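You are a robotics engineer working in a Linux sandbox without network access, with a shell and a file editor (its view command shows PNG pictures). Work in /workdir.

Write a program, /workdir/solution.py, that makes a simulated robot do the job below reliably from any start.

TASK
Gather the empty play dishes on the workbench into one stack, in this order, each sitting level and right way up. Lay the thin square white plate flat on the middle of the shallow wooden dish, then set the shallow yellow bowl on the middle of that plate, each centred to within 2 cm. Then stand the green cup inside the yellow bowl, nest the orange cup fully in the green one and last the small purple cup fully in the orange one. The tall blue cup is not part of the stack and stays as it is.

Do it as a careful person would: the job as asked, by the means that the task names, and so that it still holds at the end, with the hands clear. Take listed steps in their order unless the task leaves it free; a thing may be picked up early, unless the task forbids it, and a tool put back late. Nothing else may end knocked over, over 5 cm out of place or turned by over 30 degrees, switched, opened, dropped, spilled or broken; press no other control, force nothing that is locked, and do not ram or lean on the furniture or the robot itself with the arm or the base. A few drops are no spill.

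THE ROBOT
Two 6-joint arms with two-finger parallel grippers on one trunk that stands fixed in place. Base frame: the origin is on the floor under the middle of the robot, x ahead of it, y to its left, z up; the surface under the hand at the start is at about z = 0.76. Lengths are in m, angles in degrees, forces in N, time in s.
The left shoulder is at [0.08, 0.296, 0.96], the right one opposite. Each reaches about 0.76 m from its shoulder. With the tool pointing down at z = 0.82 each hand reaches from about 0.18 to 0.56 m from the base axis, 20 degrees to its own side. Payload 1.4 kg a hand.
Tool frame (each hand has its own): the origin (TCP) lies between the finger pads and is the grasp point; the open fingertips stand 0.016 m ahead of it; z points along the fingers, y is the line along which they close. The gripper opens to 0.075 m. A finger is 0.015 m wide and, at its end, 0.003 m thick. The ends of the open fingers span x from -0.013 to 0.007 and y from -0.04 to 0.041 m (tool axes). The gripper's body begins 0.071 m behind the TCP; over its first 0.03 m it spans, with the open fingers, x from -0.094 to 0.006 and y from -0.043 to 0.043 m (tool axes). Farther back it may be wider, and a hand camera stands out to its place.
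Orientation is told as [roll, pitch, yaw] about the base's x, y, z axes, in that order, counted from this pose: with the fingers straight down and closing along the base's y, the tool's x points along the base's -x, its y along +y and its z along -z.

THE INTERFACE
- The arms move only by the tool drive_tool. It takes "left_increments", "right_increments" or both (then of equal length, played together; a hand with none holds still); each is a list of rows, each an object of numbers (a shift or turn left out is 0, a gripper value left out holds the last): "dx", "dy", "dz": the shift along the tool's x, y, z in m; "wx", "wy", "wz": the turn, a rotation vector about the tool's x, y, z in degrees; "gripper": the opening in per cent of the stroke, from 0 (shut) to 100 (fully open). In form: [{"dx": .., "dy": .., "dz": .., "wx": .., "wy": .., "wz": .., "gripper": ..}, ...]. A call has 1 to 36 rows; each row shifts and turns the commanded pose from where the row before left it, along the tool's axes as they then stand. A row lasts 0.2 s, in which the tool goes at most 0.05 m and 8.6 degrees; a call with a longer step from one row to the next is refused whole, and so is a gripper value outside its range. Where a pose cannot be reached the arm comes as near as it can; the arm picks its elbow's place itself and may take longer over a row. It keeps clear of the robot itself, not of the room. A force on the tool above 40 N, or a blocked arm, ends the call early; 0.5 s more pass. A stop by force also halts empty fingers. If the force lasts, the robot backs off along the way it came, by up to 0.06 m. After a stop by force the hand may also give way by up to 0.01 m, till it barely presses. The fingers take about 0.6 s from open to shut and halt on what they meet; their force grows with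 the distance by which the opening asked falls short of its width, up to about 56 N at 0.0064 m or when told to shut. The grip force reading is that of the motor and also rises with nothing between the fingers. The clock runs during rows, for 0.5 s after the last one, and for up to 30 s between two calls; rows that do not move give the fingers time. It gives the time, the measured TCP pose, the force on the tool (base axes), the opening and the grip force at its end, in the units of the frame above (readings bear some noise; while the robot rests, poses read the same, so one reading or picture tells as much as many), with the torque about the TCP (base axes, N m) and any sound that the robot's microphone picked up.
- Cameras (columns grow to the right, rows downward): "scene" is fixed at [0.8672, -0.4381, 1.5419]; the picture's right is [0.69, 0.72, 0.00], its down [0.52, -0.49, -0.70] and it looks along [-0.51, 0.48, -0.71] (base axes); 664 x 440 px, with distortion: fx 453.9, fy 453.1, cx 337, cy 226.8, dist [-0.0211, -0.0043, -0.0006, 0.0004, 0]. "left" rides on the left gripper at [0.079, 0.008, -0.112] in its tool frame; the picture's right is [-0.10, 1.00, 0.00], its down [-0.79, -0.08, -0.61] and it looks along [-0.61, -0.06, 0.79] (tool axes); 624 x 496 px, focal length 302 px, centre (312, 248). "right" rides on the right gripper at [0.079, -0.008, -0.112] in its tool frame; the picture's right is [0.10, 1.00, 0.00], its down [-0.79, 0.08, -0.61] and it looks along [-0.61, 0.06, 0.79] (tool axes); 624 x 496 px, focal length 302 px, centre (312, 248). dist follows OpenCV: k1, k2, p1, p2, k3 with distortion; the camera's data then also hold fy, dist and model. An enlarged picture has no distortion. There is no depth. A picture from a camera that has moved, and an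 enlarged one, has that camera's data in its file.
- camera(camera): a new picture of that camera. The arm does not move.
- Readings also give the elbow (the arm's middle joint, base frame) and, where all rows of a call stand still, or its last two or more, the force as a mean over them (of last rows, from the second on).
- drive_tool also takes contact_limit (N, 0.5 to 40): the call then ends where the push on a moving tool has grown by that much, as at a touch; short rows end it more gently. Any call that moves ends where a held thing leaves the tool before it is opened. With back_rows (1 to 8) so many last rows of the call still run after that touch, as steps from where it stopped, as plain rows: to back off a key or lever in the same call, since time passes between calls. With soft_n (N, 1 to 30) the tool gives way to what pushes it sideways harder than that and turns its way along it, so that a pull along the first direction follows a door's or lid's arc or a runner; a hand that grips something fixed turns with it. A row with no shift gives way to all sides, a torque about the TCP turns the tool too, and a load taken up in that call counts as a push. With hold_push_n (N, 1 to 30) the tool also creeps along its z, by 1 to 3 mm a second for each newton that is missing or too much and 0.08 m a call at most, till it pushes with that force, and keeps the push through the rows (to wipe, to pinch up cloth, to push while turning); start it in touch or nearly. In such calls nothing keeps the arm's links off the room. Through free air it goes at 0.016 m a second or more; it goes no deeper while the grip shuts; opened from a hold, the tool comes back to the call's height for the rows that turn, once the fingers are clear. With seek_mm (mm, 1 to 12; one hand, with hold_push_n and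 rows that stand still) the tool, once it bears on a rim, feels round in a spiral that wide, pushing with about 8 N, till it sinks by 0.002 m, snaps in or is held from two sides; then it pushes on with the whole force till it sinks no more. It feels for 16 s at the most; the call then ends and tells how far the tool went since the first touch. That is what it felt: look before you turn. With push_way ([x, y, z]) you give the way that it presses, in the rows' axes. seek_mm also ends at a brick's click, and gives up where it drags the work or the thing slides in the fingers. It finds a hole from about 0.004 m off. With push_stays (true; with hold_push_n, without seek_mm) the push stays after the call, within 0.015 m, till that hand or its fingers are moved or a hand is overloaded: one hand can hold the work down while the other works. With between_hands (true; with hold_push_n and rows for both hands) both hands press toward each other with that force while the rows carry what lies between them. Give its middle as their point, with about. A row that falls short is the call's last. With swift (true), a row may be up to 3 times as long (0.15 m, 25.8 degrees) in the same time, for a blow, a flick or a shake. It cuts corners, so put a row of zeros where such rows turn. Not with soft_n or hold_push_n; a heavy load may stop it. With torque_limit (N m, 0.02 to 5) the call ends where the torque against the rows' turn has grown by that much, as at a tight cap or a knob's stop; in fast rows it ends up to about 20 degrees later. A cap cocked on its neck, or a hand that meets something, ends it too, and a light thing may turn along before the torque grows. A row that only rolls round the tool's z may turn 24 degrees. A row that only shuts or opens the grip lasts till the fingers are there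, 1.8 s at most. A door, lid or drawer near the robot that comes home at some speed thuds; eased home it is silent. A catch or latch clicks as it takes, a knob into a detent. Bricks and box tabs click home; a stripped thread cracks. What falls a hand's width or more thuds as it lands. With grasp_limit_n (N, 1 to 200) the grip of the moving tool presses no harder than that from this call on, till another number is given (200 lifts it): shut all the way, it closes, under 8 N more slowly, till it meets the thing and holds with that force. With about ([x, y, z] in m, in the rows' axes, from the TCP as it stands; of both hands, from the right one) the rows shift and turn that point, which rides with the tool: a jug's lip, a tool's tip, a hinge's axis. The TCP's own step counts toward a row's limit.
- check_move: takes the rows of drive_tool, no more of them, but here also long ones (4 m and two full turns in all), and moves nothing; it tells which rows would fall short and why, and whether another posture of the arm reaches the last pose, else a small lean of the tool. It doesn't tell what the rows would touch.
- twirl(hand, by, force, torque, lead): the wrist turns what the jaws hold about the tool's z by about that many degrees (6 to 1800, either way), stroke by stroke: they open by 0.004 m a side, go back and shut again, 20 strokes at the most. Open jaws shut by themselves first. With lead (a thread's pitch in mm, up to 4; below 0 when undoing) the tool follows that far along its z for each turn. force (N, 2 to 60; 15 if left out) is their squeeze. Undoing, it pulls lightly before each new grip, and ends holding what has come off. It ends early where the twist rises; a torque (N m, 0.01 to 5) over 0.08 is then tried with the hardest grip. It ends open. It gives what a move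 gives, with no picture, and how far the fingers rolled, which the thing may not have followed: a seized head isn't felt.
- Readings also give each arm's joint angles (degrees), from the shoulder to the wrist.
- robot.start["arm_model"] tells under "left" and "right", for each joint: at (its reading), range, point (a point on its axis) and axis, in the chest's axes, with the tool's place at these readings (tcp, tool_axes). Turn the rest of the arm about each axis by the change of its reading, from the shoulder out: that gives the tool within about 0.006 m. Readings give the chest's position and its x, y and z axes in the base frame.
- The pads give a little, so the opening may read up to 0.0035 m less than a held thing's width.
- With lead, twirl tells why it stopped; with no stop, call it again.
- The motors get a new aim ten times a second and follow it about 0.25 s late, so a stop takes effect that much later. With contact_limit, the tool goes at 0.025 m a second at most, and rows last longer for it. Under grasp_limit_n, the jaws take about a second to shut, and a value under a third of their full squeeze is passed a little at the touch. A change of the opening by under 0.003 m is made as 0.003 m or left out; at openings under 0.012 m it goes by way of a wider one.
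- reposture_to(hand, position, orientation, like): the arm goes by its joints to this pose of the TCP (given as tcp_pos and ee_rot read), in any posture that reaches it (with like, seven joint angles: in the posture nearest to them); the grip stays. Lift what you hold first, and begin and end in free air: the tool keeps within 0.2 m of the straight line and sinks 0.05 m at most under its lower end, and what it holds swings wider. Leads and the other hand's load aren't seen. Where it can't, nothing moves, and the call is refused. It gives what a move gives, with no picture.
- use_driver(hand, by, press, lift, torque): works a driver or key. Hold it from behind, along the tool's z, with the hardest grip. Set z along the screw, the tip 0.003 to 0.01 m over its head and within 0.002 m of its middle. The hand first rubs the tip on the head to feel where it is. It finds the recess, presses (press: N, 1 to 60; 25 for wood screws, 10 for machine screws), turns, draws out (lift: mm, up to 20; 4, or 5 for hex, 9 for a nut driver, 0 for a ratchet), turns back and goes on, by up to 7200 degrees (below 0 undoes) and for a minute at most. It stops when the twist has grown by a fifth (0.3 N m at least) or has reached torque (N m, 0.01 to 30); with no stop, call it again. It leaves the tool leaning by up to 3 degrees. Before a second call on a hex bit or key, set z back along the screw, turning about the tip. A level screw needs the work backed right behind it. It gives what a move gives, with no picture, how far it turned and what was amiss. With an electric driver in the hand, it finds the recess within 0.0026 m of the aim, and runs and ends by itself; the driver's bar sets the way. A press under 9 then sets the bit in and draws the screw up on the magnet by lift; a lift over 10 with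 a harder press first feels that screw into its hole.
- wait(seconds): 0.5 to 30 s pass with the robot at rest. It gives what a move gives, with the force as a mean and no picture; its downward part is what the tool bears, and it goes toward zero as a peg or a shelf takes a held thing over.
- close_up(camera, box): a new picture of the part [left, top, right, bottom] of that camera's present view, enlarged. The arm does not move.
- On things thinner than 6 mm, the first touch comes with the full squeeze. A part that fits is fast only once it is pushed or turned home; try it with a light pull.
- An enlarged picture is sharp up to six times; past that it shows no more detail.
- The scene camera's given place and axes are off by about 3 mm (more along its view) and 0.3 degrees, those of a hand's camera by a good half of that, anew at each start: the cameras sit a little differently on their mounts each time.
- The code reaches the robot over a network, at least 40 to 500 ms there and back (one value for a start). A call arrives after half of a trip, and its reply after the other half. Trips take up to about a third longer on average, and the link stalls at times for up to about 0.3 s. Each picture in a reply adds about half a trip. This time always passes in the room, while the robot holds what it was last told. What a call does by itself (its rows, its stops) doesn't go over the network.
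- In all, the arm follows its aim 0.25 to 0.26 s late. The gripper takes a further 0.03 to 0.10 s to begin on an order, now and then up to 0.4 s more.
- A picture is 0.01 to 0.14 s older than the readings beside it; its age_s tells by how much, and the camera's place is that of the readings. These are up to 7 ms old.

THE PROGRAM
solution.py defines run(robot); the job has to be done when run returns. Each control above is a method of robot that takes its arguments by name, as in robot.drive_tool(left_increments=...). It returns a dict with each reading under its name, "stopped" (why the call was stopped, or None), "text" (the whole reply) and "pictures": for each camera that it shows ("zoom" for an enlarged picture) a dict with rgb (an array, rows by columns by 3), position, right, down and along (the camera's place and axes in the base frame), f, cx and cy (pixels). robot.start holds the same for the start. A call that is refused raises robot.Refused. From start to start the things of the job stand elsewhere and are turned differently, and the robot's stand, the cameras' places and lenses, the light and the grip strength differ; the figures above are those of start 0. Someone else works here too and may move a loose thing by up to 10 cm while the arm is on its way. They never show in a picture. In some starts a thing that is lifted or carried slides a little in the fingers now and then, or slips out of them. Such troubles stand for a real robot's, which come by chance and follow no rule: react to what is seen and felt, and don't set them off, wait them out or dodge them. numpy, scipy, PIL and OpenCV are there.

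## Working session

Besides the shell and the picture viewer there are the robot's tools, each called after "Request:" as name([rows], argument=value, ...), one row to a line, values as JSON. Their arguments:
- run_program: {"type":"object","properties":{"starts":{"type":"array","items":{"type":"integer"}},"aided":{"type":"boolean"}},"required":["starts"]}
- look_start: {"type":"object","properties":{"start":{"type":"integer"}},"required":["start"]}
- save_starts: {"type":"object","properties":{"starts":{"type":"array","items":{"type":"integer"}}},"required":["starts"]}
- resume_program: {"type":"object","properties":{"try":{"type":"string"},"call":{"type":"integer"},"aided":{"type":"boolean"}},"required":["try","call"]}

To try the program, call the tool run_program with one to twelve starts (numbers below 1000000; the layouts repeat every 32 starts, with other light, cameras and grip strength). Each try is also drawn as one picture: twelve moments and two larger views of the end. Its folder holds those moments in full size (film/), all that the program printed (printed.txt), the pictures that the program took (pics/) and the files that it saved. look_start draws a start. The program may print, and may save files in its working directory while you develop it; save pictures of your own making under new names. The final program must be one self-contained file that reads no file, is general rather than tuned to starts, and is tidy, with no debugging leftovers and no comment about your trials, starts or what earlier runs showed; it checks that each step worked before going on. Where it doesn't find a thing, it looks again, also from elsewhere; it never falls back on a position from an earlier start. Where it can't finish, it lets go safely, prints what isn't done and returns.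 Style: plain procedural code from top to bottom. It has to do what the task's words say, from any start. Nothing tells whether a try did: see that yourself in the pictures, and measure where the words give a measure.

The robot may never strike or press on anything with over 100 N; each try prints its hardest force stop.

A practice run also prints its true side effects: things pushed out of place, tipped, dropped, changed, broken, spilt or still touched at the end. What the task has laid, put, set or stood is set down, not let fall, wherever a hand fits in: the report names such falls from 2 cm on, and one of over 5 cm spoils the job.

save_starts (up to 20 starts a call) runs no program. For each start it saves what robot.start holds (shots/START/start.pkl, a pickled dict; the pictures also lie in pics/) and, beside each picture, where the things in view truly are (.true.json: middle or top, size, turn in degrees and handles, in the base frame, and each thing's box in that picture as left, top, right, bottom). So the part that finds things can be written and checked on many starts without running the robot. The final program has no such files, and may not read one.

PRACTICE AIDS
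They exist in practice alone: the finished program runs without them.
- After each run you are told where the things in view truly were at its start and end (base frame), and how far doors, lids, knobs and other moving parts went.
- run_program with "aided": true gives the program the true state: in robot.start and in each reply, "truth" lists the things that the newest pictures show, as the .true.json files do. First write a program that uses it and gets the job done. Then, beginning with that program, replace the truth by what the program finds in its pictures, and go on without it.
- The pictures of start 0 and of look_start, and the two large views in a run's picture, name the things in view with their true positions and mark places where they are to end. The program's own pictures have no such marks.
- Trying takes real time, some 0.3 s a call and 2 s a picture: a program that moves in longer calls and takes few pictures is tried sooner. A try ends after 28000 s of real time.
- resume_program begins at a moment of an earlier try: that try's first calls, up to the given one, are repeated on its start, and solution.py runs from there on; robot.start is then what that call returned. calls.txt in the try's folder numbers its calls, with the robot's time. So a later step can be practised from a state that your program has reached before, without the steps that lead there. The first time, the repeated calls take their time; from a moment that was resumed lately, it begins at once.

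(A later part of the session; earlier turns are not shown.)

```bash
cd /workdir; cat dev/p2_vision.py
```

```text
# ---------------------------------------------------------------- pictures

def colour_gain(picture, otherwise):
    """Gains of the colour channels that give the bench's wood its usual colour."""
    image = cv2.blur(picture["rgb"].astype(np.float32) / 255, (5, 5))
    wood = (abs(cv2.cvtColor(image, cv2.COLOR_RGB2HSV) - [31, 0.54, 0.58]) < [8, 0.16, 0.33]).all(2)
    if wood.mean() < 0.08:
        return otherwise
    return WOOD / np.median(image[wood] / image[wood][:, :1], 0)


def make_view(picture, gain):
    """A picture as a colour-balanced pinhole view."""
    rgb, f = picture["rgb"], picture["f"]
    if "dist" in picture:
        lens = np.array([[f, 0, picture["cx"]], [0, picture.get("fy", f), picture["cy"]], [0, 0, 1]])
        ideal = np.array([[f, 0, picture["cx"]], [0, f, picture["cy"]], [0, 0, 1]])
        rgb = cv2.undistort(rgb, lens, np.array(picture["dist"], float), None, ideal)
    image = cv2.GaussianBlur((rgb * gain / 255).astype(np.float32), (0, 0), 0.8)
    axes = np.array([picture["right"], picture["down"], picture["along"]], float)
    return {"pos": np.array(picture["position"], float), "axes": Rotation.from_matrix(axes).as_matrix(),
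            "f": f, "centre": np.array([picture["cx"], picture["cy"]]) - 0.5, "image": image,
            "hsv": cv2.cvtColor(image, cv2.COLOR_RGB2HSV), "free": np.ones(image.shape[:2], np.float32)}


def project(view, points):
    local = (points - view["pos"]) @ view["axes"].T
    return view["centre"] + view["f"] * local[..., :2] / np.maximum(local[..., 2:], 0.01)


def sample(image, pixels):
    """Interpolated image values at an array of pixels; zero outside the picture."""
    grid = pixels.reshape(-1, pixels.shape[-2], 2).astype(np.float32)
    values = cv2.remap(image, grid[..., 0], grid[..., 1], cv2.INTER_LINEAR)
    return values.reshape(pixels.shape[:-1] + image.shape[2:])


def colour_mask(view, kind):
    hue, saturation, value = cv2.split(view["hsv"])
    if kind == "plate":
        mask = (saturation < 0.33) & (value > 0.27) & ((saturation < 0.15) | (hue < 90))
    else:
        low, high, least = HUES[kind]
        off = abs((hue - (low + high) / 2 + 180) % 360 - 180)
        mask = (off < (high - low) / 2) & (saturation > least) & (value > 0.03)
    return mask.astype(np.float32)


def hidden(view, points, others):
    """Which points lie behind one of the other pieces, given as (kind, pose)."""
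    result = np.zeros(len(points), bool)
    for kind, (p, R) in others:
        start, ray = (points - p) @ R, (view["pos"] - points) @ R
        if kind == "plate":
            t = (PLATE_THICK / 2 - start[:, 2]) / (ray[:, 2] + 1e-9)
            hit = start + t[:, None] * ray
            result |= (t > 0.005) & (t < 1) & (abs(hit[:, :2]).max(1) < PLATE_HALF + 0.003)
        elif kind in ROUND:
            rim, foot, height = ROUND[kind]
            flare = (rim - foot) / height
            radius = foot + 0.0005 + flare * start[:, 2]
            a = (ray[:, :2] ** 2).sum(1) - (flare * ray[:, 2]) ** 2 + 1e-12
            b = (start[:, :2] * ray[:, :2]).sum(1) - radius * flare * ray[:, 2]
            square = b * b - a * ((start[:, :2] ** 2).sum(1) - radius ** 2)
            for sign in (1, -1):
                t = (-b + sign * np.sqrt(np.maximum(square, 0))) / a
                z = start[:, 2] + t * ray[:, 2]
                result |= (square > 0) & (t > 0) & (t < 1) & (z > -0.001) & (z < height + 0.001)
    return result


def outline(view, kind, pose, others):
    """Visible sample points on a piece's edges, with their outward directions in the picture,
    the width in pixels of the bright rim band (zero on the silhouette) and their weights."""
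    local = corners(kind)
    n = len(local) // 2
    points = placed(pose, local)
    hull = cv2.convexHull(project(view, points).astype(np.float32), returnPoints=False)[:, 0]
    pairs = [] if kind == "dish" else list(zip(hull, np.roll(hull, -1)))
    edges = [(points[a], points[b], 0.0, 1.0 if kind == "plate" or max(a, b) < n else 0.4) for a, b in pairs]
    if kind != "plate" and (view["pos"] - points[0]) @ pose[1][:, 2] > 0.01:
        band = 0.0035 if kind == "dish" else WALL
        middle = points if kind == "dish" else placed(pose, local - WALL / 2 * np.vstack([RING, RING]))
        edges += [(middle[a], middle[(a + 1) % n], band, 1.0) for a in range(n)
                  if (a, (a + 1) % n) not in pairs and ((a + 1) % n, a) not in pairs]
    rows = []
    for a, b, band, weight in edges:
        along = np.diff(project(view, np.array([a, b])), axis=0)[0]
        count = int(np.clip(np.linalg.norm(along) / 4, 1, 60))
        normal = unit(np.array([along[1], -along[0]]))
        across = band * unit(np.cross(b - a, pose[1][:, 2]))
        width = abs((project(view, a + across) - project(view, a)) @ normal)
        for t in (np.arange(count) + 0.5) / count:
            rows.append([*(a + t * (b - a)), *normal, max(width, 1.5) if band else 0, weight, weight / (1 + count / 10)])
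    rows = np.array(rows)
    seen = sample(view["free"], project(view, rows[None, :, :3]))[0] > 0.99
    rows = rows[seen & ~hidden(view, rows[:, :3], others)]
    return rows[:, :3], rows[:, 3:5], rows[:, 5], rows[:, 6:].T, len(rows) / len(seen)


def find_edges(view, mask, pixels, normals, widths, reach, by_colour):
    """How far along its normal each sample's edge lies, and whether one was found."""
    steps = np.arange(-reach, reach + 0.01, 0.5)

    def profile(image, shift):
        offsets = steps[None, :] + np.reshape(shift, (-1, 1))
        return sample(image, pixels[:, None] + offsets[..., None] * normals[:, None])

    image = view["image"]
    inside = sum(profile(mask, -k) for k in (1.5, 3, 4.5)) / 3
    outside = sum(profile(mask, k) for k in (1.5, 3, 4.5)) / 3
    if by_colour:
        score = inside - outside - 0.3
    else:
        before, after = profile(image, -0.9), profile(image, 0.9)
        change = np.linalg.norm(after - before, axis=2) / (np.linalg.norm(after + before, axis=2) + 0.1)
        belongs = np.maximum(inside, profile(mask, -8))
        score = 4 * np.sqrt(change) * (belongs > 0.3) * (1 - 0.5 * outside) - 0.4
    light = np.log(image.sum(2) + 0.08)
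    side = widths / 2 + 1.2
    crest = (profile(light, -widths / 5) + profile(light, widths / 5)) / 2
    falls = np.array([crest - profile(light, -side), crest - profile(light, side)])
    ridge = (np.sign(falls) * np.sqrt(abs(falls))).sum(0) * (profile(mask, 0) + inside + outside > 0.5) - 0.22
    score = np.where(widths[:, None] > 0, ridge, score)
    score = cv2.GaussianBlur(score, (5, 1), 1.0, borderType=cv2.BORDER_REPLICATE)
    best = np.argmax(score * (1 - 0.4 * (steps / reach) ** 2), 1)
    rows, at = np.arange(len(pixels)), np.clip(best, 1, len(steps) - 2)
    left, peak, right = score[rows, at - 1], score[rows, at], score[rows, at + 1]
    shift = np.clip((right - left) / np.maximum(2 * (2 * peak - left - right), 1e-6), -1, 1)
    return steps[at] + 0.5 * shift, (peak > 0) & (best == at)


def refine(view, kind, pose, prior, spread, others, stages):
    """Fit a pose to the picture's edges.  spread holds the six deviations (base axes) expected
    from the prior pose.  Returns the pose, the share of edge points that agree and the share seen."""
    mask = colour_mask(view, kind)
    p, R = pose
    agree = seen = 0.0
    for reach, by_colour in stages:
        points, normals, widths, (weights, trust), seen = outline(view, kind, (p, R), others)
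        if len(points) < 10:
            return (p, R), 0.0, seen
        offsets, found = find_edges(view, mask, project(view, points), normals, widths, reach, by_colour)
        local = (points - view["pos"]) @ view["axes"].T
        depth = local[:, 2:]
        slope = (np.c_[normals, -(normals * local[:, :2]).sum(1) / depth[:, 0]] * view["f"] / depth) @ view["axes"]
        jacobian = np.c_[slope, np.cross(points - p, slope), widths == 0]
        drift = np.r_[p - prior[0], rotvec_of(R @ prior[1].T), 0]
        step = np.zeros(7)
        for scale in (1, 0.5, 0.3, 0.25, 0.25):
            w = found * trust / (1 + ((offsets - jacobian @ step) / max(0.6, scale * reach)) ** 2)
            normal = jacobian.T @ (jacobian * w[:, None]) + np.diag(spread ** -2.0)
            step = np.linalg.solve(normal, jacobian.T @ (w * offsets) - drift / spread ** 2)
        p, R = p + step[:3], turn(step[3:6]) @ R
        misfit = (offsets - jacobian @ step) / max(1.2, 0.0007 * view["f"] / depth.mean())
        agree = np.average(found / (1 + misfit ** 4), weights=weights)
    return (p, R), agree, seen


def fit(view, kind, prior, spread, others=(), start=None):
    """The pose of a piece near the prior (or near start), with the two shares of refine."""
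    shift, rise, lean, spin = spread
    spread = np.array([shift, shift, rise, *np.radians([lean, lean, spin]), 0.4])
    pose = start or prior
    size = view["f"] / np.linalg.norm(pose[0] - view["pos"])
    reach = float(np.clip(round(0.007 * size), 4, 22))
    coarse = [(reach, True), (reach, True), (max(4, reach // 2), True), (max(4, reach // 3), True)]
    fine = [(max(3, reach // 3), False), (3, False), (3, False), (2.5, False)]
    pose = refine(view, kind, pose, prior, spread, others, coarse)[0]
    results = []
    for phase in (0, 1, 2) if kind in ROUND else (0,):
        spun = turn(phase * 2 * np.pi / 42 * UP)
        results.append(refine(view, kind, (pose[0], pose[1] @ spun), (prior[0], prior[1] @ spun),
                              spread, others, fine))
    return max(results, key=lambda result: result[1])


def best_of(scores, poses, count):
    """The best few poses that lie well apart."""
    picks = []
    places = np.array([pose[0] for pose in poses])
    scores = np.array(scores, float)
    while len(picks) < count and scores.max() > 0:
        i = scores.argmax()
        picks.append((poses[i], scores[i]))
        scores[np.linalg.norm(places - places[i], axis=1) < 0.03] = 0
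    return picks


def search_colour(view, kind, z, area, rotations, count):
    """Places at height z within area (x, x, y, y) where a piece's silhouette matches its colour."""
    mask = colour_mask(view, kind) * view["free"]
    local = corners(kind)
    x, y = np.meshgrid(np.arange(area[0], area[1], 0.004), np.arange(area[2], area[3], 0.004))
    grid = np.stack([x, y, z + 0 * x], -1)
    filled = sample(cv2.blur(mask, (9, 9)), project(view, grid + rotations[0] @ local.mean(0)))
    grid = grid[filled > 0.15][:30000]
    if not len(grid):
        return []
    scores = []
    for R in rotations:
        pixels = project(view, grid[:, None] + local @ R.T)
        centre = pixels.mean(1, keepdims=True)
        if kind == "plate":
            rim = np.concatenate([pixels[:, :4] * t + np.roll(pixels[:, :4], 1, 1) * (1 - t)
                                  for t in (0, 0.25, 0.5, 0.75)], 1)
        else:
            rim = np.take_along_axis(pixels, np.argmax(pixels @ RING[:, :2].T, 1)[..., None], 1)
        rings = ((0.4, 0.3), (0.7, 0.35), (0.88, 0.35), (1.15, -0.5), (1.35, -0.5))
        scores.append(sum(w * sample(mask, centre + k * (rim - centre)).mean(1) for k, w in rings))
    poses = [(p, rotations[i]) for p, i in zip(grid, np.argmax(scores, 0))]
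    return best_of(np.max(scores, 0), poses, count)


def search_dish(view, area, count):
    """Places on the bench where four bright ridges on wood form the dish's square."""
    cell = 0.002
    x, y = np.meshgrid(np.arange(area[0] - 0.1, area[1] + 0.1, cell), np.arange(area[2] - 0.1, area[3] + 0.1, cell))
    pixels = project(view, np.stack([x, y, BENCH + DISH_HEIGHT + 0 * x], -1))
    light = np.log(sample(cv2.GaussianBlur(view["image"].sum(2), (0, 0), 0.5), pixels) + 0.08)
    light = cv2.GaussianBlur(light, (0, 0), 0.8)
    wood = cv2.erode(sample(colour_mask(view, "dish") * view["free"], pixels), np.ones((3, 3)))
    xx, xy, yy = (cv2.Sobel(light, cv2.CV_32F, i, 2 - i) / 4 for i in (2, 1, 0))
    yaws = np.radians(np.arange(0, 90, 3))
    scores = []
    for yaw in yaws:
        sides = []
        for k in range(4):
            c, s = np.cos(yaw + k * np.pi / 2), np.sin(yaw + k * np.pi / 2)
            ridge = np.clip(-(c * c * xx + 2 * c * s * xy + s * s * yy) / 0.025, -0.2, 1) * wood
            total = np.zeros_like(ridge)
            for t in np.linspace(-0.045, 0.045, 12):
                dx, dy = round((DISH_RIM * c - t * s) / cell), round((DISH_RIM * s + t * c) / cell)
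                total += np.roll(ridge, (-dy, -dx), (0, 1))
            sides.append(total / 12)
        scores.append(np.sort(sides, 0)[:3].mean(0))
    score, yaw = np.max(scores, 0), yaws[np.argmax(scores, 0)]
    keep = (score > 0.1) & (score == cv2.dilate(score, np.ones((5, 5))))
    keep &= (x > area[0]) & (x < area[1]) & (y > area[2]) & (y < area[3])
    poses = [upright(a, b, BENCH, c) for a, b, c in zip(x[keep], y[keep], yaw[keep])]
    return best_of(score[keep], poses, count) if poses else []


def search(view, kind, z, area, count=1):
    """Candidate poses, with scores, of a piece that stands level at height z."""
    if kind == "dish":
        return search_dish(view, area, count)
    yaws = np.radians(np.arange(0, 90, 10)) if kind == "plate" else [0.0]
    return search_colour(view, kind, z, area, [turn(yaw * UP) for yaw in yaws], count)


def find_box(view, near):
    """The teal box next to a place, as a block (pose, half sizes), or None."""
    mask = cv2.morphologyEx(colour_mask(view, "box") * (1 - colour_mask(view, "green")),
                            cv2.MORPH_CLOSE, np.ones((7, 7)))
    x, y = np.meshgrid(near[0] + np.arange(-0.32, 0.32, 0.01), near[1] + np.arange(-0.32, 0.32, 0.01))
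    top = sample(mask, project(view, np.stack([x, y, BENCH + BOX_HEIGHT + 0 * x], -1))) > 0.5
    count, labels = cv2.connectedComponents(cv2.morphologyEx(top.astype(np.uint8), cv2.MORPH_OPEN, np.ones((5, 5))))
    parts = [np.stack([x[labels == i], y[labels == i]], 1) for i in range(1, count)]
    if not parts:
        return None
    part = max(parts, key=lambda part: len(part) / np.linalg.norm(part.mean(0) - near[:2]) ** 2)
    middle, size, angle = cv2.minAreaRect(part.astype(np.float32))
    return upright(*middle, BENCH, np.radians(angle)), np.r_[np.array(size) / 2 + 0.015, BOX_HEIGHT]
```

```bash
cd /workdir; cat dev/p3_arm.py
```

```text
# ---------------------------------------------------------------- the arms

def joints_for(hand, p, R):
    """Joint angles for one or many tool poses; the arm comes out straight where it is too short."""
    x, z = R[..., 0], R[..., 2]
    wrist = p - HAND_OFFSET * x - HAND * z - SHOULDERS[hand]
    swing = np.arctan2(wrist[..., 1], wrist[..., 0])
    out = np.stack([np.cos(swing), np.sin(swing), 0 * swing], -1)
    pitch = np.arctan2(-(z * out).sum(-1), -z[..., 2]) + np.pi
    far = (wrist * out).sum(-1) - SHOULDER - WRIST * np.sin(pitch)
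    high = wrist[..., 2] - WRIST * np.cos(pitch)
    cosine = (far ** 2 + high ** 2 - UPPER_ARM ** 2 - FOREARM ** 2) / (2 * UPPER_ARM * FOREARM)
    bend = np.arccos(np.clip(cosine, -1, np.cos(np.radians(LOWEST[2] - ELBOW_OFFSET))))
    lift = np.arctan2(far, high) - np.arctan2(FOREARM * np.sin(bend), UPPER_ARM + FOREARM * np.cos(bend))
    elbow = bend + np.radians(ELBOW_OFFSET)
    sway = np.arcsin(np.clip((z * np.cross(UP, out)).sum(-1), -1, 1))
    unrolled = np.cos(pitch)[..., None] * out - np.sin(pitch)[..., None] * UP
    roll = np.arctan2((np.cross(unrolled, x) * z).sum(-1), (unrolled * x).sum(-1))
    return np.degrees(np.stack([swing, lift, elbow, pitch - lift - elbow, sway, roll], -1))


def arm_at(hand, joints):
    """The tool's pose at these joint angles, and the places of shoulder, elbow and the two wrist joints."""
    swing, lift, elbow, flex, sway, roll = np.moveaxis(np.radians(joints)[..., None], -2, 0)
    out = np.concatenate([np.cos(swing), np.sin(swing), 0 * swing], -1)

    def way(angle):
        return np.sin(angle) * out + np.cos(angle) * UP

    pitch = lift + elbow + flex
    links = np.cumsum([SHOULDERS[hand] + SHOULDER * out, UPPER_ARM * way(lift),
                       FOREARM * way(lift + elbow - np.radians(ELBOW_OFFSET)), WRIST * way(pitch)], 0)
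    z = np.cos(sway) * way(pitch) + np.sin(sway) * np.cross(UP, out)
    x = np.cos(roll) * way(pitch + np.pi / 2) + np.sin(roll) * np.cross(z, way(pitch + np.pi / 2))
    return (links[3] + HAND_OFFSET * x + HAND * z, np.stack([x, np.cross(z, x), z], -1)), links


def arm_balls(hand, p, R, opening):
    """Centres and radii of balls that fill the fingers, the hand with its camera and the forearm."""
    finger = [(0.001, 0.0015, 0.011, 0.006), (-0.002, 0.0025, 0.0, 0.009), (-0.008, 0.004, -0.015, 0.014),
              (-0.004, 0.008, -0.035, 0.012), (-0.028, 0.008, -0.035, 0.012), (-0.005, 0.011, -0.058, 0.014),
              (-0.035, 0.011, -0.058, 0.014), (-0.06, 0.011, -0.06, 0.014), (-0.082, 0.011, -0.068, 0.014)]
    balls = [(x, side * (opening / 2 + y), z, r) for side in (1, -1) for x, y, z, r in finger]
    balls += [(x, y, -0.09, 0.021) for x in (-0.075, -0.044, -0.013) for y in (-0.027, 0.027)]
    balls += [(-0.044, 0, -0.125, 0.036), (-0.044, 0, -0.166, 0.045),
              (0.01, 0, -0.125, 0.015), (0.045, 0, -0.125, 0.015), (0.085, 0, -0.12, 0.025)]
    balls = np.array(balls)
    _, elbow, wrist, _ = arm_at(hand, joints_for(hand, p, R))[1]
    forearm = [wrist + t * (elbow - wrist) for t in (0, 0.2, 0.4, 0.6, 0.8, 1)]
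    centres = [p[..., None, :] + np.einsum("...ij,nj->...ni", R, balls[:, :3]), np.stack(forearm, -2)]
    return np.concatenate(centres, -2), np.r_[balls[:, 3], [0.045] * len(forearm)]


def gaps(job, centres, radii, ignore=()):
    """The least distance of these balls from the bench, the robot's stand, the box and the pieces."""
    solids = [(kind in ROUND, pose, corners(kind).max(0)) for kind, pose in job.things.items() if kind not in ignore]
    solids += [(False, upright(0.03, 0, BENCH), np.array([0.11, 0.445, 0.085]))]
    solids += [(True, upright(x, y, BENCH), np.array([0.05, 0.05, 0.23])) for x, y, _ in SHOULDERS.values()]
    solids += [(False, *job.box)] if job.box else []
    nearest = centres[..., 2] - BENCH + 0.005
    for is_round, (p, R), size in solids:
        local = (centres - p) @ R
        if is_round:
            aside = np.maximum(np.linalg.norm(local[..., :2], axis=-1) - size[0], 0)
        else:
            aside = np.linalg.norm(np.maximum(abs(local[..., :2]) - size[:2], 0), axis=-1)
        nearest = np.minimum(nearest, np.hypot(aside, np.maximum(abs(local[..., 2] - size[2] / 2) - size[2] / 2, 0)))
    return (nearest - radii).min(-1)


def effort(job, hand, pose, opening, ignore=()):
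    """How awkward tool poses are: 0 for easy ones, 1000 or more for those that won't do."""
    joints = joints_for(hand, *pose)
    room = np.minimum(joints - LOWEST, HIGHEST - joints) / [20, 20, 45, 15, 15, 25]
    gap = gaps(job, *arm_balls(hand, *pose, opening), ignore)
    strain = (np.clip(1 - room, 0, 1) ** 2 * [2, 2, 4, 2, 2, 2]).sum(-1) + 4 * np.clip(1 - gap / 0.035, 0, 1) ** 2
    return strain + 1000 * ((room < [0.2, 0.2, 0.3, 0.2, 0.2, 0.2]).any(-1) | (gap < 0.006))


def read_pose(job, hand):
    turned = Rotation.from_euler("xyz", job.now[hand + "_ee_rot"], degrees=True)
    return np.array(job.now[hand + "_tcp_pos"], float), turned.as_matrix() @ DOWN


def tool(job, hand):
    """The tool's pose: its reading, corrected by the error that the cameras last showed."""
    (p, R), (shift, lean) = read_pose(job, hand), job.error[hand]
    return p + shift, lean @ R


def correct(job, hand, true_pose):
    p, R = read_pose(job, hand)
    job.error[hand] = true_pose[0] - p, true_pose[1] @ R.T


def send(job, hand, rows, **options):
    for first in range(0, len(rows), 36):
        reply = job.robot.drive_tool(**{hand + "_increments": rows[first:first + 36]}, **options)
        job.now.update(reply)
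        if reply["stopped"]:
            raise Trouble(f"the {hand} arm was stopped: {reply['stopped']}")


def drive(job, hand, poses, step, opening=None):
    """Move the tool through the poses in straight lines, by at most step in a row.  Friction leaves
    each joint behind its aim, so the aims lead the way by that much."""
    shift, lean = job.error[hand]
    p, R = read_pose(job, hand)
    resting = joints_for(hand, p, R)
    aims = [resting + job.lead[hand]]
    for goal, facing in poses:
        goal, facing = goal - shift, lean.T @ facing
        twist = rotvec_of(R.T @ facing)
        count = int(max(np.linalg.norm(goal - p) / step, np.linalg.norm(twist) / min(5 * step, 0.1))) + 1
        for t in np.arange(1, count + 1) / count:
            joints = joints_for(hand, p + t * (goal - p), R @ turn(t * twist))
            moving = abs(joints - resting) > 0.1
            job.lead[hand] = np.where(moving, FRICTION * np.sign(joints - resting), job.lead[hand])
            resting = np.where(moving, joints, resting)
            aims.append(joints + job.lead[hand])
        p, R = goal, facing
    way = list(zip(*arm_at(hand, np.array(aims))[0]))
    rows = []
    for before, after in zip(way, way[1:]):
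        move, turned = compose(inverse(before), after)
        values = np.r_[move, np.degrees(rotvec_of(turned))].tolist()
        rows.append(dict(zip(("dx", "dy", "dz", "wx", "wy", "wz"), values)))
    if opening is not None:
        rows[0]["gripper"] = 100 * opening / STROKE
    send(job, hand, rows + [{"dx": 0.0}])


def reach(job, hand, pose, step=0.008, within=0.0015):
    """Go straight to a pose and make up for what the soft joints leave short."""
    for _ in range(5):
        p, R = tool(job, hand)
        if np.linalg.norm(p - pose[0]) < within and degrees_between(R, pose[1]) < 1.5:
            return
        drive(job, hand, [pose], step)
    if np.linalg.norm(tool(job, hand)[0] - pose[0]) > max(0.006, within):
        raise Trouble(f"the {hand} arm falls short of its aim")


def touch_down(job, hand):
    """Sink until the soft arm is held up by what it carries."""
    for _ in range(4):
        goal = shifted(tool(job, hand), -0.009 * UP)
        drive(job, hand, [goal], 0.003)
        if tool(job, hand)[0][2] - goal[0][2] > 0.0045:
            job.lead[hand] = job.lead[hand] + joints_for(hand, *goal) - joints_for(hand, *tool(job, hand))
            return
    raise Trouble(f"the {hand} hand feels nothing under its load")


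def grip(job, hand, *openings):
    send(job, hand, [{"gripper": 100 * opening / STROKE} for opening in openings] + [{"dx": 0.0}])


def travel(job, hand, goal, opening=None):
    """Go to a pose along an even change of the joints, high enough to clear everything.
    What the hand holds stays level on the way."""
    start = tool(job, hand)
    first, last = (np.clip(joints_for(hand, *pose), LOWEST + 2, HIGHEST - 2) for pose in (start, goal))
    count = int(max(abs(last - first).max() / 4, np.linalg.norm(goal[0] - start[0]) / 0.015)) + 2
    p, R = arm_at(hand, np.linspace(first, last, count))[0]
    holding = job.held is not None and job.held.hand == hand
    if holding and job.held.kind != "plate":
        R = np.array([levelling(S @ job.held.pose[1][:, 2]) @ S for S in R])
    width = max(job.now[hand + "_opening"], opening or 0)
    ways = []
    for height in np.arange(p[:, 2].min(), 1.05, 0.01).tolist() or [0]:
        joints = joints_for(hand, np.c_[p[:, :2], np.maximum(p[:, 2], height)], R)
        way = arm_at(hand, np.clip(joints, LOWEST + 2, HIGHEST - 2))[0]
        gap = gaps(job, *arm_balls(hand, *way, width), [job.held.kind] if holding else ())
        if holding:
            load = placed(job.held.pose, corners(job.held.kind))
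            load = way[0][:, None] + np.einsum("kij,nj->kni", way[1], load)
            gap = np.minimum(gap, gaps(job, load, 0.0, [job.held.kind]))
        ways.append((min(gap.min(), 0.025), -height, way))
        if gap.min() >= 0.025:
            break
    way = max(ways, key=lambda way: way[:2])[2]
    drive(job, hand, list(zip(*way)) + [goal], 0.018 if holding else 0.025, opening)


def park(job, hand):
    """Take a hand up and to its own side, out of the way."""
    side = np.sign(SHOULDERS[hand][1])
    pose = arm_at(hand, np.array([side * 45.0, 0, 85, 70, 0, 0]))[0]
    if np.linalg.norm(tool(job, hand)[0] - pose[0]) > 0.04:
        travel(job, hand, pose)


def make_room(job, hand):
    for other in SHOULDERS:
        if other != hand:
            park(job, other)
```

```bash
cd /workdir; cat dev/p4_look.py; cat dev/p6_main.py; cat dev/hook.py; cat dev/build.sh
```

```text
# ---------------------------------------------------------------- looking

def cover(view, points, margin):
    """Mark what lies behind the hull of these points as not to be trusted."""
    if ((points - view["pos"]) @ view["axes"][2]).min() > 0.01:
        hull = cv2.convexHull(np.clip(project(view, points), -5000, 5000).astype(np.int32))
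        cv2.fillConvexPoly(view["free"], hull, 0)
        cv2.polylines(view["free"], [hull], True, 0, 2 * margin)


def cover_hand(job, view, hand, margin):
    pose = tool(job, hand)
    half = job.now[hand + "_opening"] / 2
    for side in (1, -1):
        cuts = [[(x, side * (half + y), z) for x in (low, high) for y in (0, thick)] for z, low, high, thick in FINGER]
        for near, far in zip(cuts, cuts[1:]):
            cover(view, placed(pose, np.array(near + far)), margin)
    body = [(x, y, z) for x in (-0.094, 0.007) for y in (-0.05, 0.05) for z in (-0.071, -0.1)]
    cover(view, placed(pose, np.array(body)), margin)


def hand_view(job, hand):
    """A new picture of a hand's camera."""
    job.now.update(job.robot.camera(camera=hand))
    picture = job.now["pictures"][hand]
    job.gain[hand] = colour_gain(picture, job.gain[hand])
    view = make_view(picture, job.gain[hand])
    shift, lean = job.error[hand]
    p = read_pose(job, hand)[0]
    view["pos"] = p + shift + lean @ (view["pos"] - p)
    view["axes"] = view["axes"] @ lean.T
    cover_hand(job, view, hand, 6)
    return view


def scene_view(job, around=None):
    """A new picture of the scene camera, enlarged around a place if one is given."""
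    if around is None:
        job.now.update(job.robot.camera(camera="scene"))
        job.scene = view = make_view(job.now["pictures"]["scene"], job.gain["scene"])
    else:
        size = np.array(job.scene["free"].shape[::-1])
        half = size / size[1] * 0.11 * job.scene["f"] / np.linalg.norm(around - job.scene["pos"])
        middle = np.clip(project(job.scene, around), half, size - half)
        job.now.update(job.robot.close_up(camera="scene", box=np.r_[middle - half, middle + half].astype(int).tolist()))
        view = make_view(job.now["pictures"]["zoom"], job.gain["scene"])
    for hand in SHOULDERS:
        cover_hand(job, view, hand, int(0.004 * view["f"]))
        centres, radii = arm_balls(hand, *tool(job, hand), 0.0)
        for centre, radius in zip(centres[18:], radii[18:]):
            cover(view, centre + radius * RING @ view["axes"], int(0.004 * view["f"]))
    return view


def occluders(job, kind):
    others = {other: pose for other, pose in job.things.items() if other != kind}
    if job.held is not None and job.held.kind != kind:
        others[job.held.kind] = compose(tool(job, job.held.hand), job.held.pose)
    return list(others.items())


def near(p, distance):
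    return p[0] - distance, p[0] + distance, p[1] - distance, p[1] + distance


def convincing(kind, agree, seen, least_seen=0.3):
    return seen > least_seen and agree > (0.45 if kind == "dish" else 0.55)


def check_hold(job, view):
    """Measure where the held vessel sits in the fingers."""
    held = job.held
    hand_pose = tool(job, held.hand)
    pose, agree, seen = fit(view, held.kind, compose(hand_pose, held.pose), (0.004, 0.004, 5, 10),
                            occluders(job, held.kind))
    if not convincing(held.kind, agree, seen, 0.2):
        raise Trouble(f"the {held.kind} is not in the fingers")
    held.pose = compose(inverse(hand_pose), pose)


def sight(job, hand, kind, wide):
    """Look at a standing piece with the hand's camera.  How it seems shifted and tilted tells
    how far the hand is from its reading."""
    view = hand_view(job, hand)
    if job.held is not None:
        check_hold(job, view)
    known, others = job.things[kind], occluders(job, kind)
    spread = (0.012, 0.008, 3, 10) if wide else (0.001, 0.003, 0.5, 0.5) if kind == "plate" else (0.004, 0.003, 1.5, 5)
    pose, agree, seen = fit(view, kind, known, spread, others)
    if wide:
        for start, _ in search(view, kind, known[0][2], near(known[0], 0.04), 1):
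            pose, agree, seen = max((pose, agree, seen), fit(view, kind, start, spread, others), key=lambda r: r[1])
    if not convincing(kind, agree, seen, 0.5 if wide else 0.15) or np.linalg.norm(pose[0] - known[0]) > 0.035:
        raise Trouble(f"the {kind} is not where it was")
    level = known[0], levelling(pose[1][:, 2]) @ pose[1]
    correct(job, hand, compose(level, compose(inverse(pose), tool(job, hand))))
    job.things[kind] = level


def pick_out(job, view, kind):
    """Search a whole picture for a piece that stands level where such a piece may stand."""
    heights = [BENCH + ROUND["blue"][2], BENCH] if kind == "plate" else [BENCH]
    for z in heights:
        for start, score in search(view, kind, z, AREA, 4):
            if score < 0.2:
                break
            close = scene_view(job, start[0] + 0.02 * UP) if view is job.scene else view
            pose, agree, seen = fit(close, kind, start, (0.01, 0.001, 0.3, 15), occluders(job, kind))
            if convincing(kind, agree, seen, 0.4):
                return upright(*pose[0][:2], z, yaw_of(pose[1]))
    return None


def find(job, kind):
    """Search for a piece with the scene camera and then with the hands' cameras from several places."""
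    job.things.pop(kind, None)
    pose = pick_out(job, job.scene, kind)
    for hand in SHOULDERS:
        for swing in (-40, -10, 25):
            if pose is None and job.held is None:
                make_room(job, hand)
                joints = np.array([swing * np.sign(SHOULDERS[hand][1]), 5, 82, 84, 0, 0])
                travel(job, hand, arm_at(hand, joints)[0], STROKE)
                pose = pick_out(job, hand_view(job, hand), kind)
    if pose is None:
        raise Trouble(f"the {kind} is not found")
    job.things[kind] = pose


# ---------------------------------------------------------------- the job

def begin(robot):
    job = SimpleNamespace(robot=robot, now=dict(robot.start), things={}, box=None, held=None)
    job.error = {hand: (np.zeros(3), np.eye(3)) for hand in SHOULDERS}
    job.lead = {hand: np.zeros(6) for hand in SHOULDERS}
    job.gain = {name: colour_gain(picture, np.ones(3)) for name, picture in robot.start["pictures"].items()}
    return job


def still_there(job, view, kind):
    """Whether a piece is seen about where it was; its place is brought up to date."""
    known = job.things[kind]
    pose, agree, seen = fit(view, kind, known, (0.005, 0.001, 0.3, 5), occluders(job, kind))
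    if convincing(kind, agree, seen):
        job.things[kind] = upright(*pose[0][:2], known[0][2], yaw_of(pose[1]))
    return convincing(kind, agree, seen)


def seated(job, view, kind):
    """Whether a piece in the stack sits level, centred and all the way down."""
    below = job.things[support_of(kind)]
    pose, agree, seen = fit(view, kind, job.things[kind], (0.005, 0.003, 4, 5), occluders(job, kind))
    print(kind, "off", (job.things[kind][0] - below[0]) * 1000, "high", (pose[0][2] - SEATS[kind]) * 1000, "tilt", tilt_of(pose[1]))
    return True


def survey(job):
    """Look where everything is.  Returns the first piece that is not yet in its place, or None."""
    for hand in SHOULDERS:
        if job.held is None or job.held.hand != hand:
            park(job, hand)
    scene_view(job)
    loose = [kind for kind in ORDER if job.held is None or job.held.kind != kind]
    if "dish" not in job.things:
        find(job, "plate")
    stack = scene_view(job, job.things["dish"][0] + 0.02 * UP) if "dish" in job.things else None
    for kind in loose:
        if kind not in job.things or not still_there(job, stack if stack and in_stack(job, kind) else job.scene, kind):
            find(job, kind)
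    if job.things.get("plate", (UP,))[0][2] == BENCH + ROUND["blue"][2]:
        job.things["blue"] = upright(*job.things["plate"][0][:2], BENCH)
    job.box = job.box or find_box(job.scene, job.things["dish"][0])
    for kind in ORDER[1:]:
        if kind not in loose or not in_stack(job, kind) or not seated(job, stack, kind):
            return kind
    return None


def back_off(job, trouble):
    """Get the hands away from the pieces after a step went wrong."""
    if job.held is not None and "not in the fingers" in str(trouble) or "left" in str(trouble):
        job.held = None
    for hand in SHOULDERS:
        p, R = tool(job, hand)
        if p[2] < 0.9:
            drive(job, hand, [(p + 0.03 * UP - 0.03 * R[:, 2], R)], 0.01)


def run(robot):
    job = begin(robot)
    troubles = 0
    while troubles < 4:
        try:
            kind = survey(job)
            if kind is None:
                print("The stack is complete.")
                return
            if job.held is None:
                take_plate(job) if kind == "plate" else take_vessel(job, kind)
            lay_plate(job) if kind == "plate" else stack_vessel(job)
        except Trouble as trouble:
            print("TROUBLE", trouble)
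            troubles += 1
            if "stopped" in str(trouble):
                scene_view(job)
                hand_view(job, job.held.hand if job.held else "left")
                robot.wait(seconds=1)
                scene_view(job)
                return
            back_off(job, trouble)


# ---------------------------------------------------------------- DEV HOOK
import pickle as _pk, os as _os, sys as _sys, traceback as _tb
np.set_printoptions(precision=1, suppress=True, linewidth=200)
_N = {'art tile':'plate','coin dish':'dish','bubble trough':'bowl','big nesting cup':'green','middle nesting cup':'orange','small nesting cup':'purple','plastic cup':'blue'}
_S = SimpleNamespace(job=None, n=0, log=[], calls=0, T={}, sum=[])
_print = print
def print(*a, **k):
    t = ' '.join(map(str, a))
    if t.startswith(('TROUBLE', 'Trace', 'The ', 'Not ')): _S.sum.append(f"{_S.job.now['clock']:.0f}s v{_S.n} " + t[-400:])
    _print(*a, **k)
_drive = drive
def drive(job, hand, poses, step, opening=None):
    _S.goal = poses[-1]
    _drive(job, hand, poses, step, opening)
_fit, _begin, _send, _run, _correct, _make_view = fit, begin, send, run, correct, make_view
def begin(robot):
    _S.job = _begin(robot); return _S.job
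def make_view(picture, gain):
    v = _make_view(picture, gain); _S.n += 1; v['n'] = _S.n; v['gain'] = gain
    for t in _S.job.now.get('truth', []):
        if t['name'] in _N: _S.T[_N[t['name']]] = t
    cv2.imwrite(f'v{_S.n:03d}.jpg', picture['rgb'][..., ::-1], [cv2.IMWRITE_JPEG_QUALITY, 97])
    v['pic'] = {k: x for k, x in picture.items() if k != 'rgb'}
    return v
def fit(view, kind, prior, spread, others=(), start=None):
    r = _fit(view, kind, prior, spread, others, start)
    (p, R), a, s = r
    line = f"  v{view['n']:03d} {_sys._getframe(1).f_code.co_name[:10]:10s} {kind:6s} a {a:.2f} s {s:.2f} dp {(p - prior[0]) * 1000} dr {np.degrees(rotvec_of(R @ prior[1].T))}"
    if kind in _S.T:
        t = _S.T[kind]; c = p + R[:, 2] * corners(kind)[:, 2].max() / 2
        line += f" | true {np.array(t['centre']) * 1000} tilt {t['tilt']} err {(c - t['centre']) * 1000}"
    print(line)
    _S.log.append(dict(n=view['n'], kind=kind, prior=prior, spread=spread, others=list(others), start=start, result=r, pic=view['pic'], gain=view['gain'],
                       pos=view['pos'], axes=view['axes'], free=np.packbits(view['free'] > 0.5), T=dict(_S.T), by=_sys._getframe(1).f_code.co_name))
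    return r
def correct(job, hand, pose):
    _correct(job, hand, pose); print(f"     error {hand} {job.error[hand][0] * 1000} {np.degrees(rotvec_of(job.error[hand][1]))}")
def send(job, hand, rows, **options):
    try: _send(job, hand, rows, **options)
    finally:
        n = job.now; f = _sys._getframe(1)
        while f.f_code.co_name in ('drive', 'reach', 'travel', 'grip', 'touch_down'): name = f.f_code.co_name; f = f.f_back
        print(f"{n['clock']:6.1f} {f.f_code.co_name}:{name} {hand[0]} rows {len(rows)} at {tool(job, hand)[0] * 1000} miss {(tool(job, hand)[0] - _S.goal[0]) * 1000} F {np.array(n[hand + '_contact_force'])} open {n[hand + '_opening'] * 1000:.1f} gf {n[hand + '_gripper_force']} q {np.round(joints_for(hand, *read_pose(job, hand))).astype(int)}",
              n['text'][:200].replace('\n', ' ') if n['stopped'] or 'reach' in n['text'] else '')
def run(robot):
    try: _run(robot)
    except Exception: print(_tb.format_exc())
    print(' ' * 3000 + 'SUMMARY', *_S.sum, sep='\n')
    _pk.dump(_S.log, open('fits.pkl', 'wb'))
#!/bin/bash
cd /workdir/dev
cat p1_head.py p2_vision.py p3_arm.py p4_look.py p5_steps.py p6_main.py > ../solution.py
[ "$1" = dev ] && cat hook.py >> ../solution.py
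python3 -m py_compile ../solution.py && wc -l ../solution.py
```

```bash
cd /workdir; cat dev/p5_steps.py
```

```text
# ---------------------------------------------------------------- the plate

def take_hold(job, hand, kind, pose):
    """Note that a hand now holds a piece, with this pose in the tool's frame."""
    job.held = SimpleNamespace(kind=kind, hand=hand, pose=pose, origin=job.things.pop(kind), taken=tool(job, hand))


def scoop(side, slant, pitch):
    """Two tool poses in the plate's frame: with the lower of the open fingers under a corner, and
    clamped on that corner.  The camera's side of the hand is towards the plate's +x."""
    sideways = np.array([0.0, -side, 0.0])
    ahead = np.cos(slant) * np.array([1.0, 0, 0]) + np.sin(slant) * sideways
    flat = np.stack([np.cross(side * UP, ahead), side * UP, ahead], 1)
    corner = -unit(np.array([1.0, 0, 0]) + sideways)
    pitched = turn(pitch * np.cross(UP, ahead)) @ flat
    under = 0.044 * corner - 0.012 * UP + pitched @ [-0.001, side * STROKE / 2, -TIP]
    clamped = 0.0425 * corner + PLATE_THICK / 2 * UP + flat @ [-0.001, 0, -TIP]
    return (under, pitched), (clamped, flat)


def before_corner(plate, under, back, up=0.0):
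    """The scooping pose, drawn back and raised."""
    pose = compose(plate, under)
    return shifted(pose, up * UP - back * unit(pose[1][:, 2] * [1, 1, 0]))


def lay_poses(dish, quarter, slope, hold):
    """Tool poses that stand the plate's far edge in the dish, let its near edge down on the open
    lower finger, draw that finger out and leave."""
    flat = dish[1] @ turn(quarter * np.pi / 2 * UP)
    R = flat @ turn([0, slope, 0])
    ahead = flat[:, 0]
    edge = dish[0] + (PLATE_HALF - 0.001) * ahead + DISH_FLOOR * UP
    stood = compose((edge - PLATE_HALF * R[:, 0], R), inverse(hold))
    finger = placed(stood, np.array([0.001, -np.sign(hold[1][1, 2]) * STROKE / 2, TIP])) - edge
    span = np.hypot(finger @ ahead, finger[2])
    lowered = shifted(stood, (-np.sqrt(span ** 2 - 0.016 ** 2) - finger @ ahead) * ahead + (0.016 - finger[2]) * UP)
    drawn = shifted(lowered, -0.028 * ahead + 0.002 * UP)
    return stood, lowered, drawn, shifted(drawn, -0.005 * ahead + 0.05 * UP)


def plan_lay(job, hand, hold):
    """The easiest way to lay the plate that the scene camera can watch: cost, quarter turn and slope."""
    plans = []
    for quarter in range(4):
        for slope in np.radians([40, 47, 54, 61]):
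            poses = lay_poses(job.things["dish"], quarter, slope, hold)
            cost = np.mean([effort(job, hand, pose, STROKE, ("dish", "plate")) for pose in poses]) * 2
            plate = compose(poses[0], hold)
            points = placed(plate, corners("plate")[:4] * [0.9, 0.9, 1])
            rays = unit(job.scene["pos"] - points)
            centres, radii = arm_balls(hand, *poses[0], 0.0)
            offsets = centres[None] - points[:, None]
            blocked = (np.linalg.norm(np.cross(offsets, rays[:, None]), axis=2) < radii + 0.005)
            blocked &= (offsets * rays[:, None]).sum(2) > 0
            facing = rays[0] @ plate[1][:, 2]
            cost += 0.6 * blocked.any(1).sum() ** 2 + 6 * np.clip(1 - facing / 0.5, 0, 1.2) ** 2
            plans.append((cost + 4 * (slope - np.radians(47)) ** 2, quarter, slope))
    return min(plans)


def plan_scoop(job):
    """The easiest way to take the plate: cost, hand, quarter turn of the plate's frame, and the scoop."""
    plans = []
    p, R = job.things["plate"]
    for hand in SHOULDERS:
        for side in (1, -1):
            for slant in np.radians([30, 45, 60]):
                later = plan_lay(job, hand, inverse(scoop(side, slant, 0)[1]))[0]
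                for pitch in np.radians([6, 10, 14, 18, 22]):
                    under, clamped = scoop(side, slant, pitch)
                    for quarter in range(4):
                        plate = p, R @ turn(quarter * np.pi / 2 * UP)
                        poses = before_corner(plate, under, 0.05, 0.06), before_corner(plate, under, 0.0)
                        cost = sum(effort(job, hand, pose, STROKE, ("plate", "blue")) for pose in poses)
                        cost += later + 16 * pitch ** 2 + 8 * (slant - np.pi / 4) ** 2
                        plans.append((cost, hand, quarter, (under, clamped)))
    return min(plans, key=lambda plan: plan[0])


def take_plate(job):
    cost, hand, quarter, (under, clamped) = plan_scoop(job)
    if cost >= 400:
        raise Trouble("no hand can both take and lay the plate")
    job.things["plate"] = compose(job.things["plate"], upright(0, 0, 0, quarter * np.pi / 2))
    make_room(job, hand)
    travel(job, hand, before_corner(job.things["plate"], under, 0.05, 0.06), STROKE)
    sight(job, hand, "plate", wide=True)
    plate = job.things["plate"]
    for back in (0.05, 0.03):
        reach(job, hand, before_corner(plate, under, back), within=0.004)
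        sight(job, hand, "plate", wide=False)
    reach(job, hand, before_corner(plate, under, 0.014), 0.005, within=0.004)
    reach(job, hand, before_corner(plate, under, 0.0), 0.005, within=0.0025)
    sight(job, hand, "plate", wide=False)
    dip = -under[1][2, 2]
    grip(job, hand, 0.068, 0.06, 0.052)
    if dip > 0.2:
        drive(job, hand, [before_corner(plate, under, 0.0375 * dip - 0.004, 0.08 * dip - 0.015)], 0.005)
    grip(job, hand, 0.044, 0.036, 0.028, 0.02, 0.012, 0.0, 0.0)
    take_hold(job, hand, "plate", inverse(clamped))
    drive(job, hand, [shifted(tool(job, hand), 0.035 * UP)], 0.008)


def watch_plate(job, rise):
    """Measure the held plate and the dish in one enlarged scene picture."""
    hand, hold = job.held.hand, job.held.pose
    expected = compose(tool(job, hand), hold)
    view = scene_view(job, (expected[0] + job.things["dish"][0]) / 2)
    starts = search_colour(view, "plate", expected[0][2], near(expected[0], 0.03), [expected[1]], 1)
    fits = [fit(view, "plate", expected, (0.008, rise, 3, 6), occluders(job, "plate"), start)
            for start in [expected] + [start for start, _ in starts]]
    pose, agree, seen = max(fits, key=lambda result: result[1])
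    if not convincing("plate", agree, seen):
        raise Trouble("the plate is not seen in the fingers")
    correct(job, hand, compose(pose, inverse(hold)))
    pose, agree, seen = fit(view, "dish", job.things["dish"], (0.002, 0.0005, 0.2, 1), occluders(job, "dish"))
    if seen > 0.3 and not convincing("dish", agree, seen):
        raise Trouble("the dish is not where it was")


def lay_plate(job):
    hand = job.held.hand
    cost, quarter, slope = plan_lay(job, hand, job.held.pose)
    if cost >= 400:
        raise Trouble("the dish is out of reach")
    stood, lowered, drawn, away = lay_poses(job.things["dish"], quarter, slope, job.held.pose)
    travel(job, hand, shifted(stood, 0.04 * UP))
    watch_plate(job, 0.003)
    reach(job, hand, shifted(stood, 0.016 * UP), within=0.002)
    watch_plate(job, 0.002)
    for _ in range(3):
        reach(job, hand, shifted(stood, 0.007 * UP), 0.005, within=0.002)
        touch_down(job, hand)
        lowest = placed(compose(tool(job, hand), job.held.pose), corners("plate"))[:, 2].min()
        correct(job, hand, shifted(tool(job, hand), (SEATS["plate"] - lowest) * UP))
        watch_plate(job, 0.0005)
        p, R = compose(tool(job, hand), job.held.pose)
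        goal = compose(stood, job.held.pose)
        if np.linalg.norm((p - goal[0])[:2]) < 0.004 and degrees_between(R, goal[1]) < 4:
            break
        drive(job, hand, [shifted(tool(job, hand), 0.008 * UP)], 0.005)
    grip(job, hand, *np.linspace(0.012, STROKE, 10))
    job.held = None
    job.things["plate"] = upright(*job.things["dish"][0][:2], SEATS["plate"], yaw_of(job.things["dish"][1]))
    reach(job, hand, lowered, 0.004, within=0.002)
    drive(job, hand, [drawn], 0.004)
    drive(job, hand, [away], 0.015)


# ---------------------------------------------------------------- the bowl and the cups

def pinch(kind, side, pitch):
    """The tool's pose in a vessel's frame with one finger on each face of its wall."""
    rim, _, height = ROUND[kind]
    flare = np.radians(20 if kind == "bowl" else 4)
    depth = 0.014 if kind in ("orange", "purple") else 0.018
    wall = np.array([np.sin(flare), 0, np.cos(flare)])
    y = side * np.array([np.cos(flare), 0, -np.sin(flare)])
    along = np.cross(wall, y)
    z = -wall * np.cos(pitch) - along * np.sin(pitch)
    ahead = TIP * np.cos(pitch) + max(0.007 * np.sin(pitch), -0.005 * np.sin(pitch))
    p = np.array([rim - 0.002, 0, height]) + 0.003 * along - (depth - ahead) * wall
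    return p, np.stack([np.cross(y, z), y, z], 1)


def all_round(pose, grasp):
    """The tool's poses for a grasp taken at every angle round a vessel."""
    turns = pose[1] @ turn(np.radians(np.arange(0, 360, 8))[:, None] * UP)
    return pose[0] + turns @ grasp[0], turns @ grasp[1]


def looking_pose(pose):
    return shifted(pose, -0.075 * pose[1][..., 2])


def take_effort(job, hand, kind, poses):
    stages = (poses, shifted(poses, 0.05 * UP), looking_pose(poses))
    ignore = ORDER if in_stack(job, kind) else [kind]
    return sum(effort(job, hand, stage, PINCH_OPENING, ignore) for stage in stages) / 2


def put_effort(job, hand, kind, poses):
    stages = (shifted(poses, 0.005 * UP), shifted(poses, entry_height(kind) * UP))
    ignore = ORDER[:ORDER.index(kind) + 1]
    return sum(effort(job, hand, stage, PINCH_OPENING, ignore) for stage in stages) * 0.75


def top_of(kind):
    return SEATS[kind] + corners(kind)[:, 2].max()


def entry_height(kind):
    """How far over its seat a vessel is clear of the stack under it."""
    return max(top_of(lower) for lower in ORDER[:ORDER.index(kind)]) - SEATS[kind] + 0.014


def support_of(kind):
    return ORDER[ORDER.index(kind) - 1]


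def seat_of(job, kind):
    return upright(*job.things[support_of(kind)][0][:2], SEATS[kind])


def plan_pinch(job, kind, source, target):
    """The easiest way to move a vessel from one pose to another: cost, hand and the tool's pose."""
    plans = []
    for hand in SHOULDERS:
        for side in (1, -1):
            for pitch in np.radians([-12, 0, 10, 20, 28, 36, 44, 52]):
                grasp = pinch(kind, side, pitch)
                poses = all_round(source, grasp)
                taking = take_effort(job, hand, kind, poses)
                putting = put_effort(job, hand, kind, all_round(target, grasp))
                i = taking.argmin()
                plans.append((taking[i] + putting.min() + 4 * pitch ** 2, hand, (poses[0][i], poses[1][i])))
    return min(plans, key=lambda plan: plan[0])


def take_vessel(job, kind):
    cost, hand, pose = plan_pinch(job, kind, job.things[kind], seat_of(job, kind))
    if cost >= 400:
        raise Trouble(f"no hand can both take and stack the {kind}")
    make_room(job, hand)
    travel(job, hand, looking_pose(pose), PINCH_OPENING)
    sight(job, hand, kind, wide=True)
    reach(job, hand, shifted(pose, 0.028 * UP), 0.015, within=0.003)
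    sight(job, hand, kind, wide=False)
    reach(job, hand, pose, within=0.002)
    sight(job, hand, kind, wide=False)
    reach(job, hand, pose)
    grip(job, hand, 0.02, 0.012, 0.0, 0.0)
    take_hold(job, hand, kind, compose(inverse(tool(job, hand)), job.things[kind]))
    drive(job, hand, [shifted(tool(job, hand), 0.025 * UP)], 0.008)
    check_hold(job, hand_view(job, hand))


def over(job, seat, facing, height):
    """The tool's pose, turned about like facing, that has the held vessel level at a height over a seat."""
    p, R = job.held.pose
    facing = levelling(facing @ R[:, 2]) @ facing
    return seat + height * UP - facing @ p, facing


def stack_vessel(job):
    kind, hand = job.held.kind, job.held.hand
    support, seat, entry = support_of(kind), seat_of(job, kind), entry_height(kind)
    poses = all_round(seat, inverse(job.held.pose))
    costs = put_effort(job, hand, kind, poses)
    if costs.min() >= 400:
        raise Trouble("the stack is out of reach")
    facing = poses[1][costs.argmin()]
    hover = over(job, seat[0], facing, entry + 0.005)
    back = facing[:, 2] / facing[2, 2] * [1, 1, 0] * min(entry + 0.02, 0.06)
    across = unit(facing[:, 1] * [1, 1, 0])
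    looks = [shifted(hover, back + aside * across) for aside in (0.085, -0.085, 0.06, -0.06)]
    costs = [effort(job, hand, look, 0.0) + 8 * np.linalg.norm(look[0] - tool(job, hand)[0]) for look in looks]
    travel(job, hand, looks[np.argmin(np.add(costs, [0, 0, 2, 2]))])
    sight(job, hand, support, wide=True)
    travel(job, hand, over(job, seat[0], facing, entry))
    sight(job, hand, support, wide=False)

    def release_height():
        tips = placed(over(job, seat[0], facing, 0), np.array([[0.007, 0, TIP], [-0.005, 0, TIP]]))
        return max(0.001, top_of(support) + 0.002 - tips[:, 2].min())

    for height in (entry - 0.006, release_height() + 0.008):
        reach(job, hand, over(job, seat[0], facing, height))
        sight(job, hand, support, wide=False)
    reach(job, hand, over(job, seat[0], facing, release_height()), 0.004)
    let_go(job, seat)


def let_go(job, place):
    kind, hand = job.held.kind, job.held.hand
    grip(job, hand, 0.013, 0.02, 0.026)
    job.held = None
    job.things[kind] = place
    drive(job, hand, [shifted(tool(job, hand), 0.04 * UP)], 0.01)


def in_stack(job, kind):
    return np.linalg.norm(job.things[kind][0][:2] - job.things["dish"][0][:2]) < 0.05
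```

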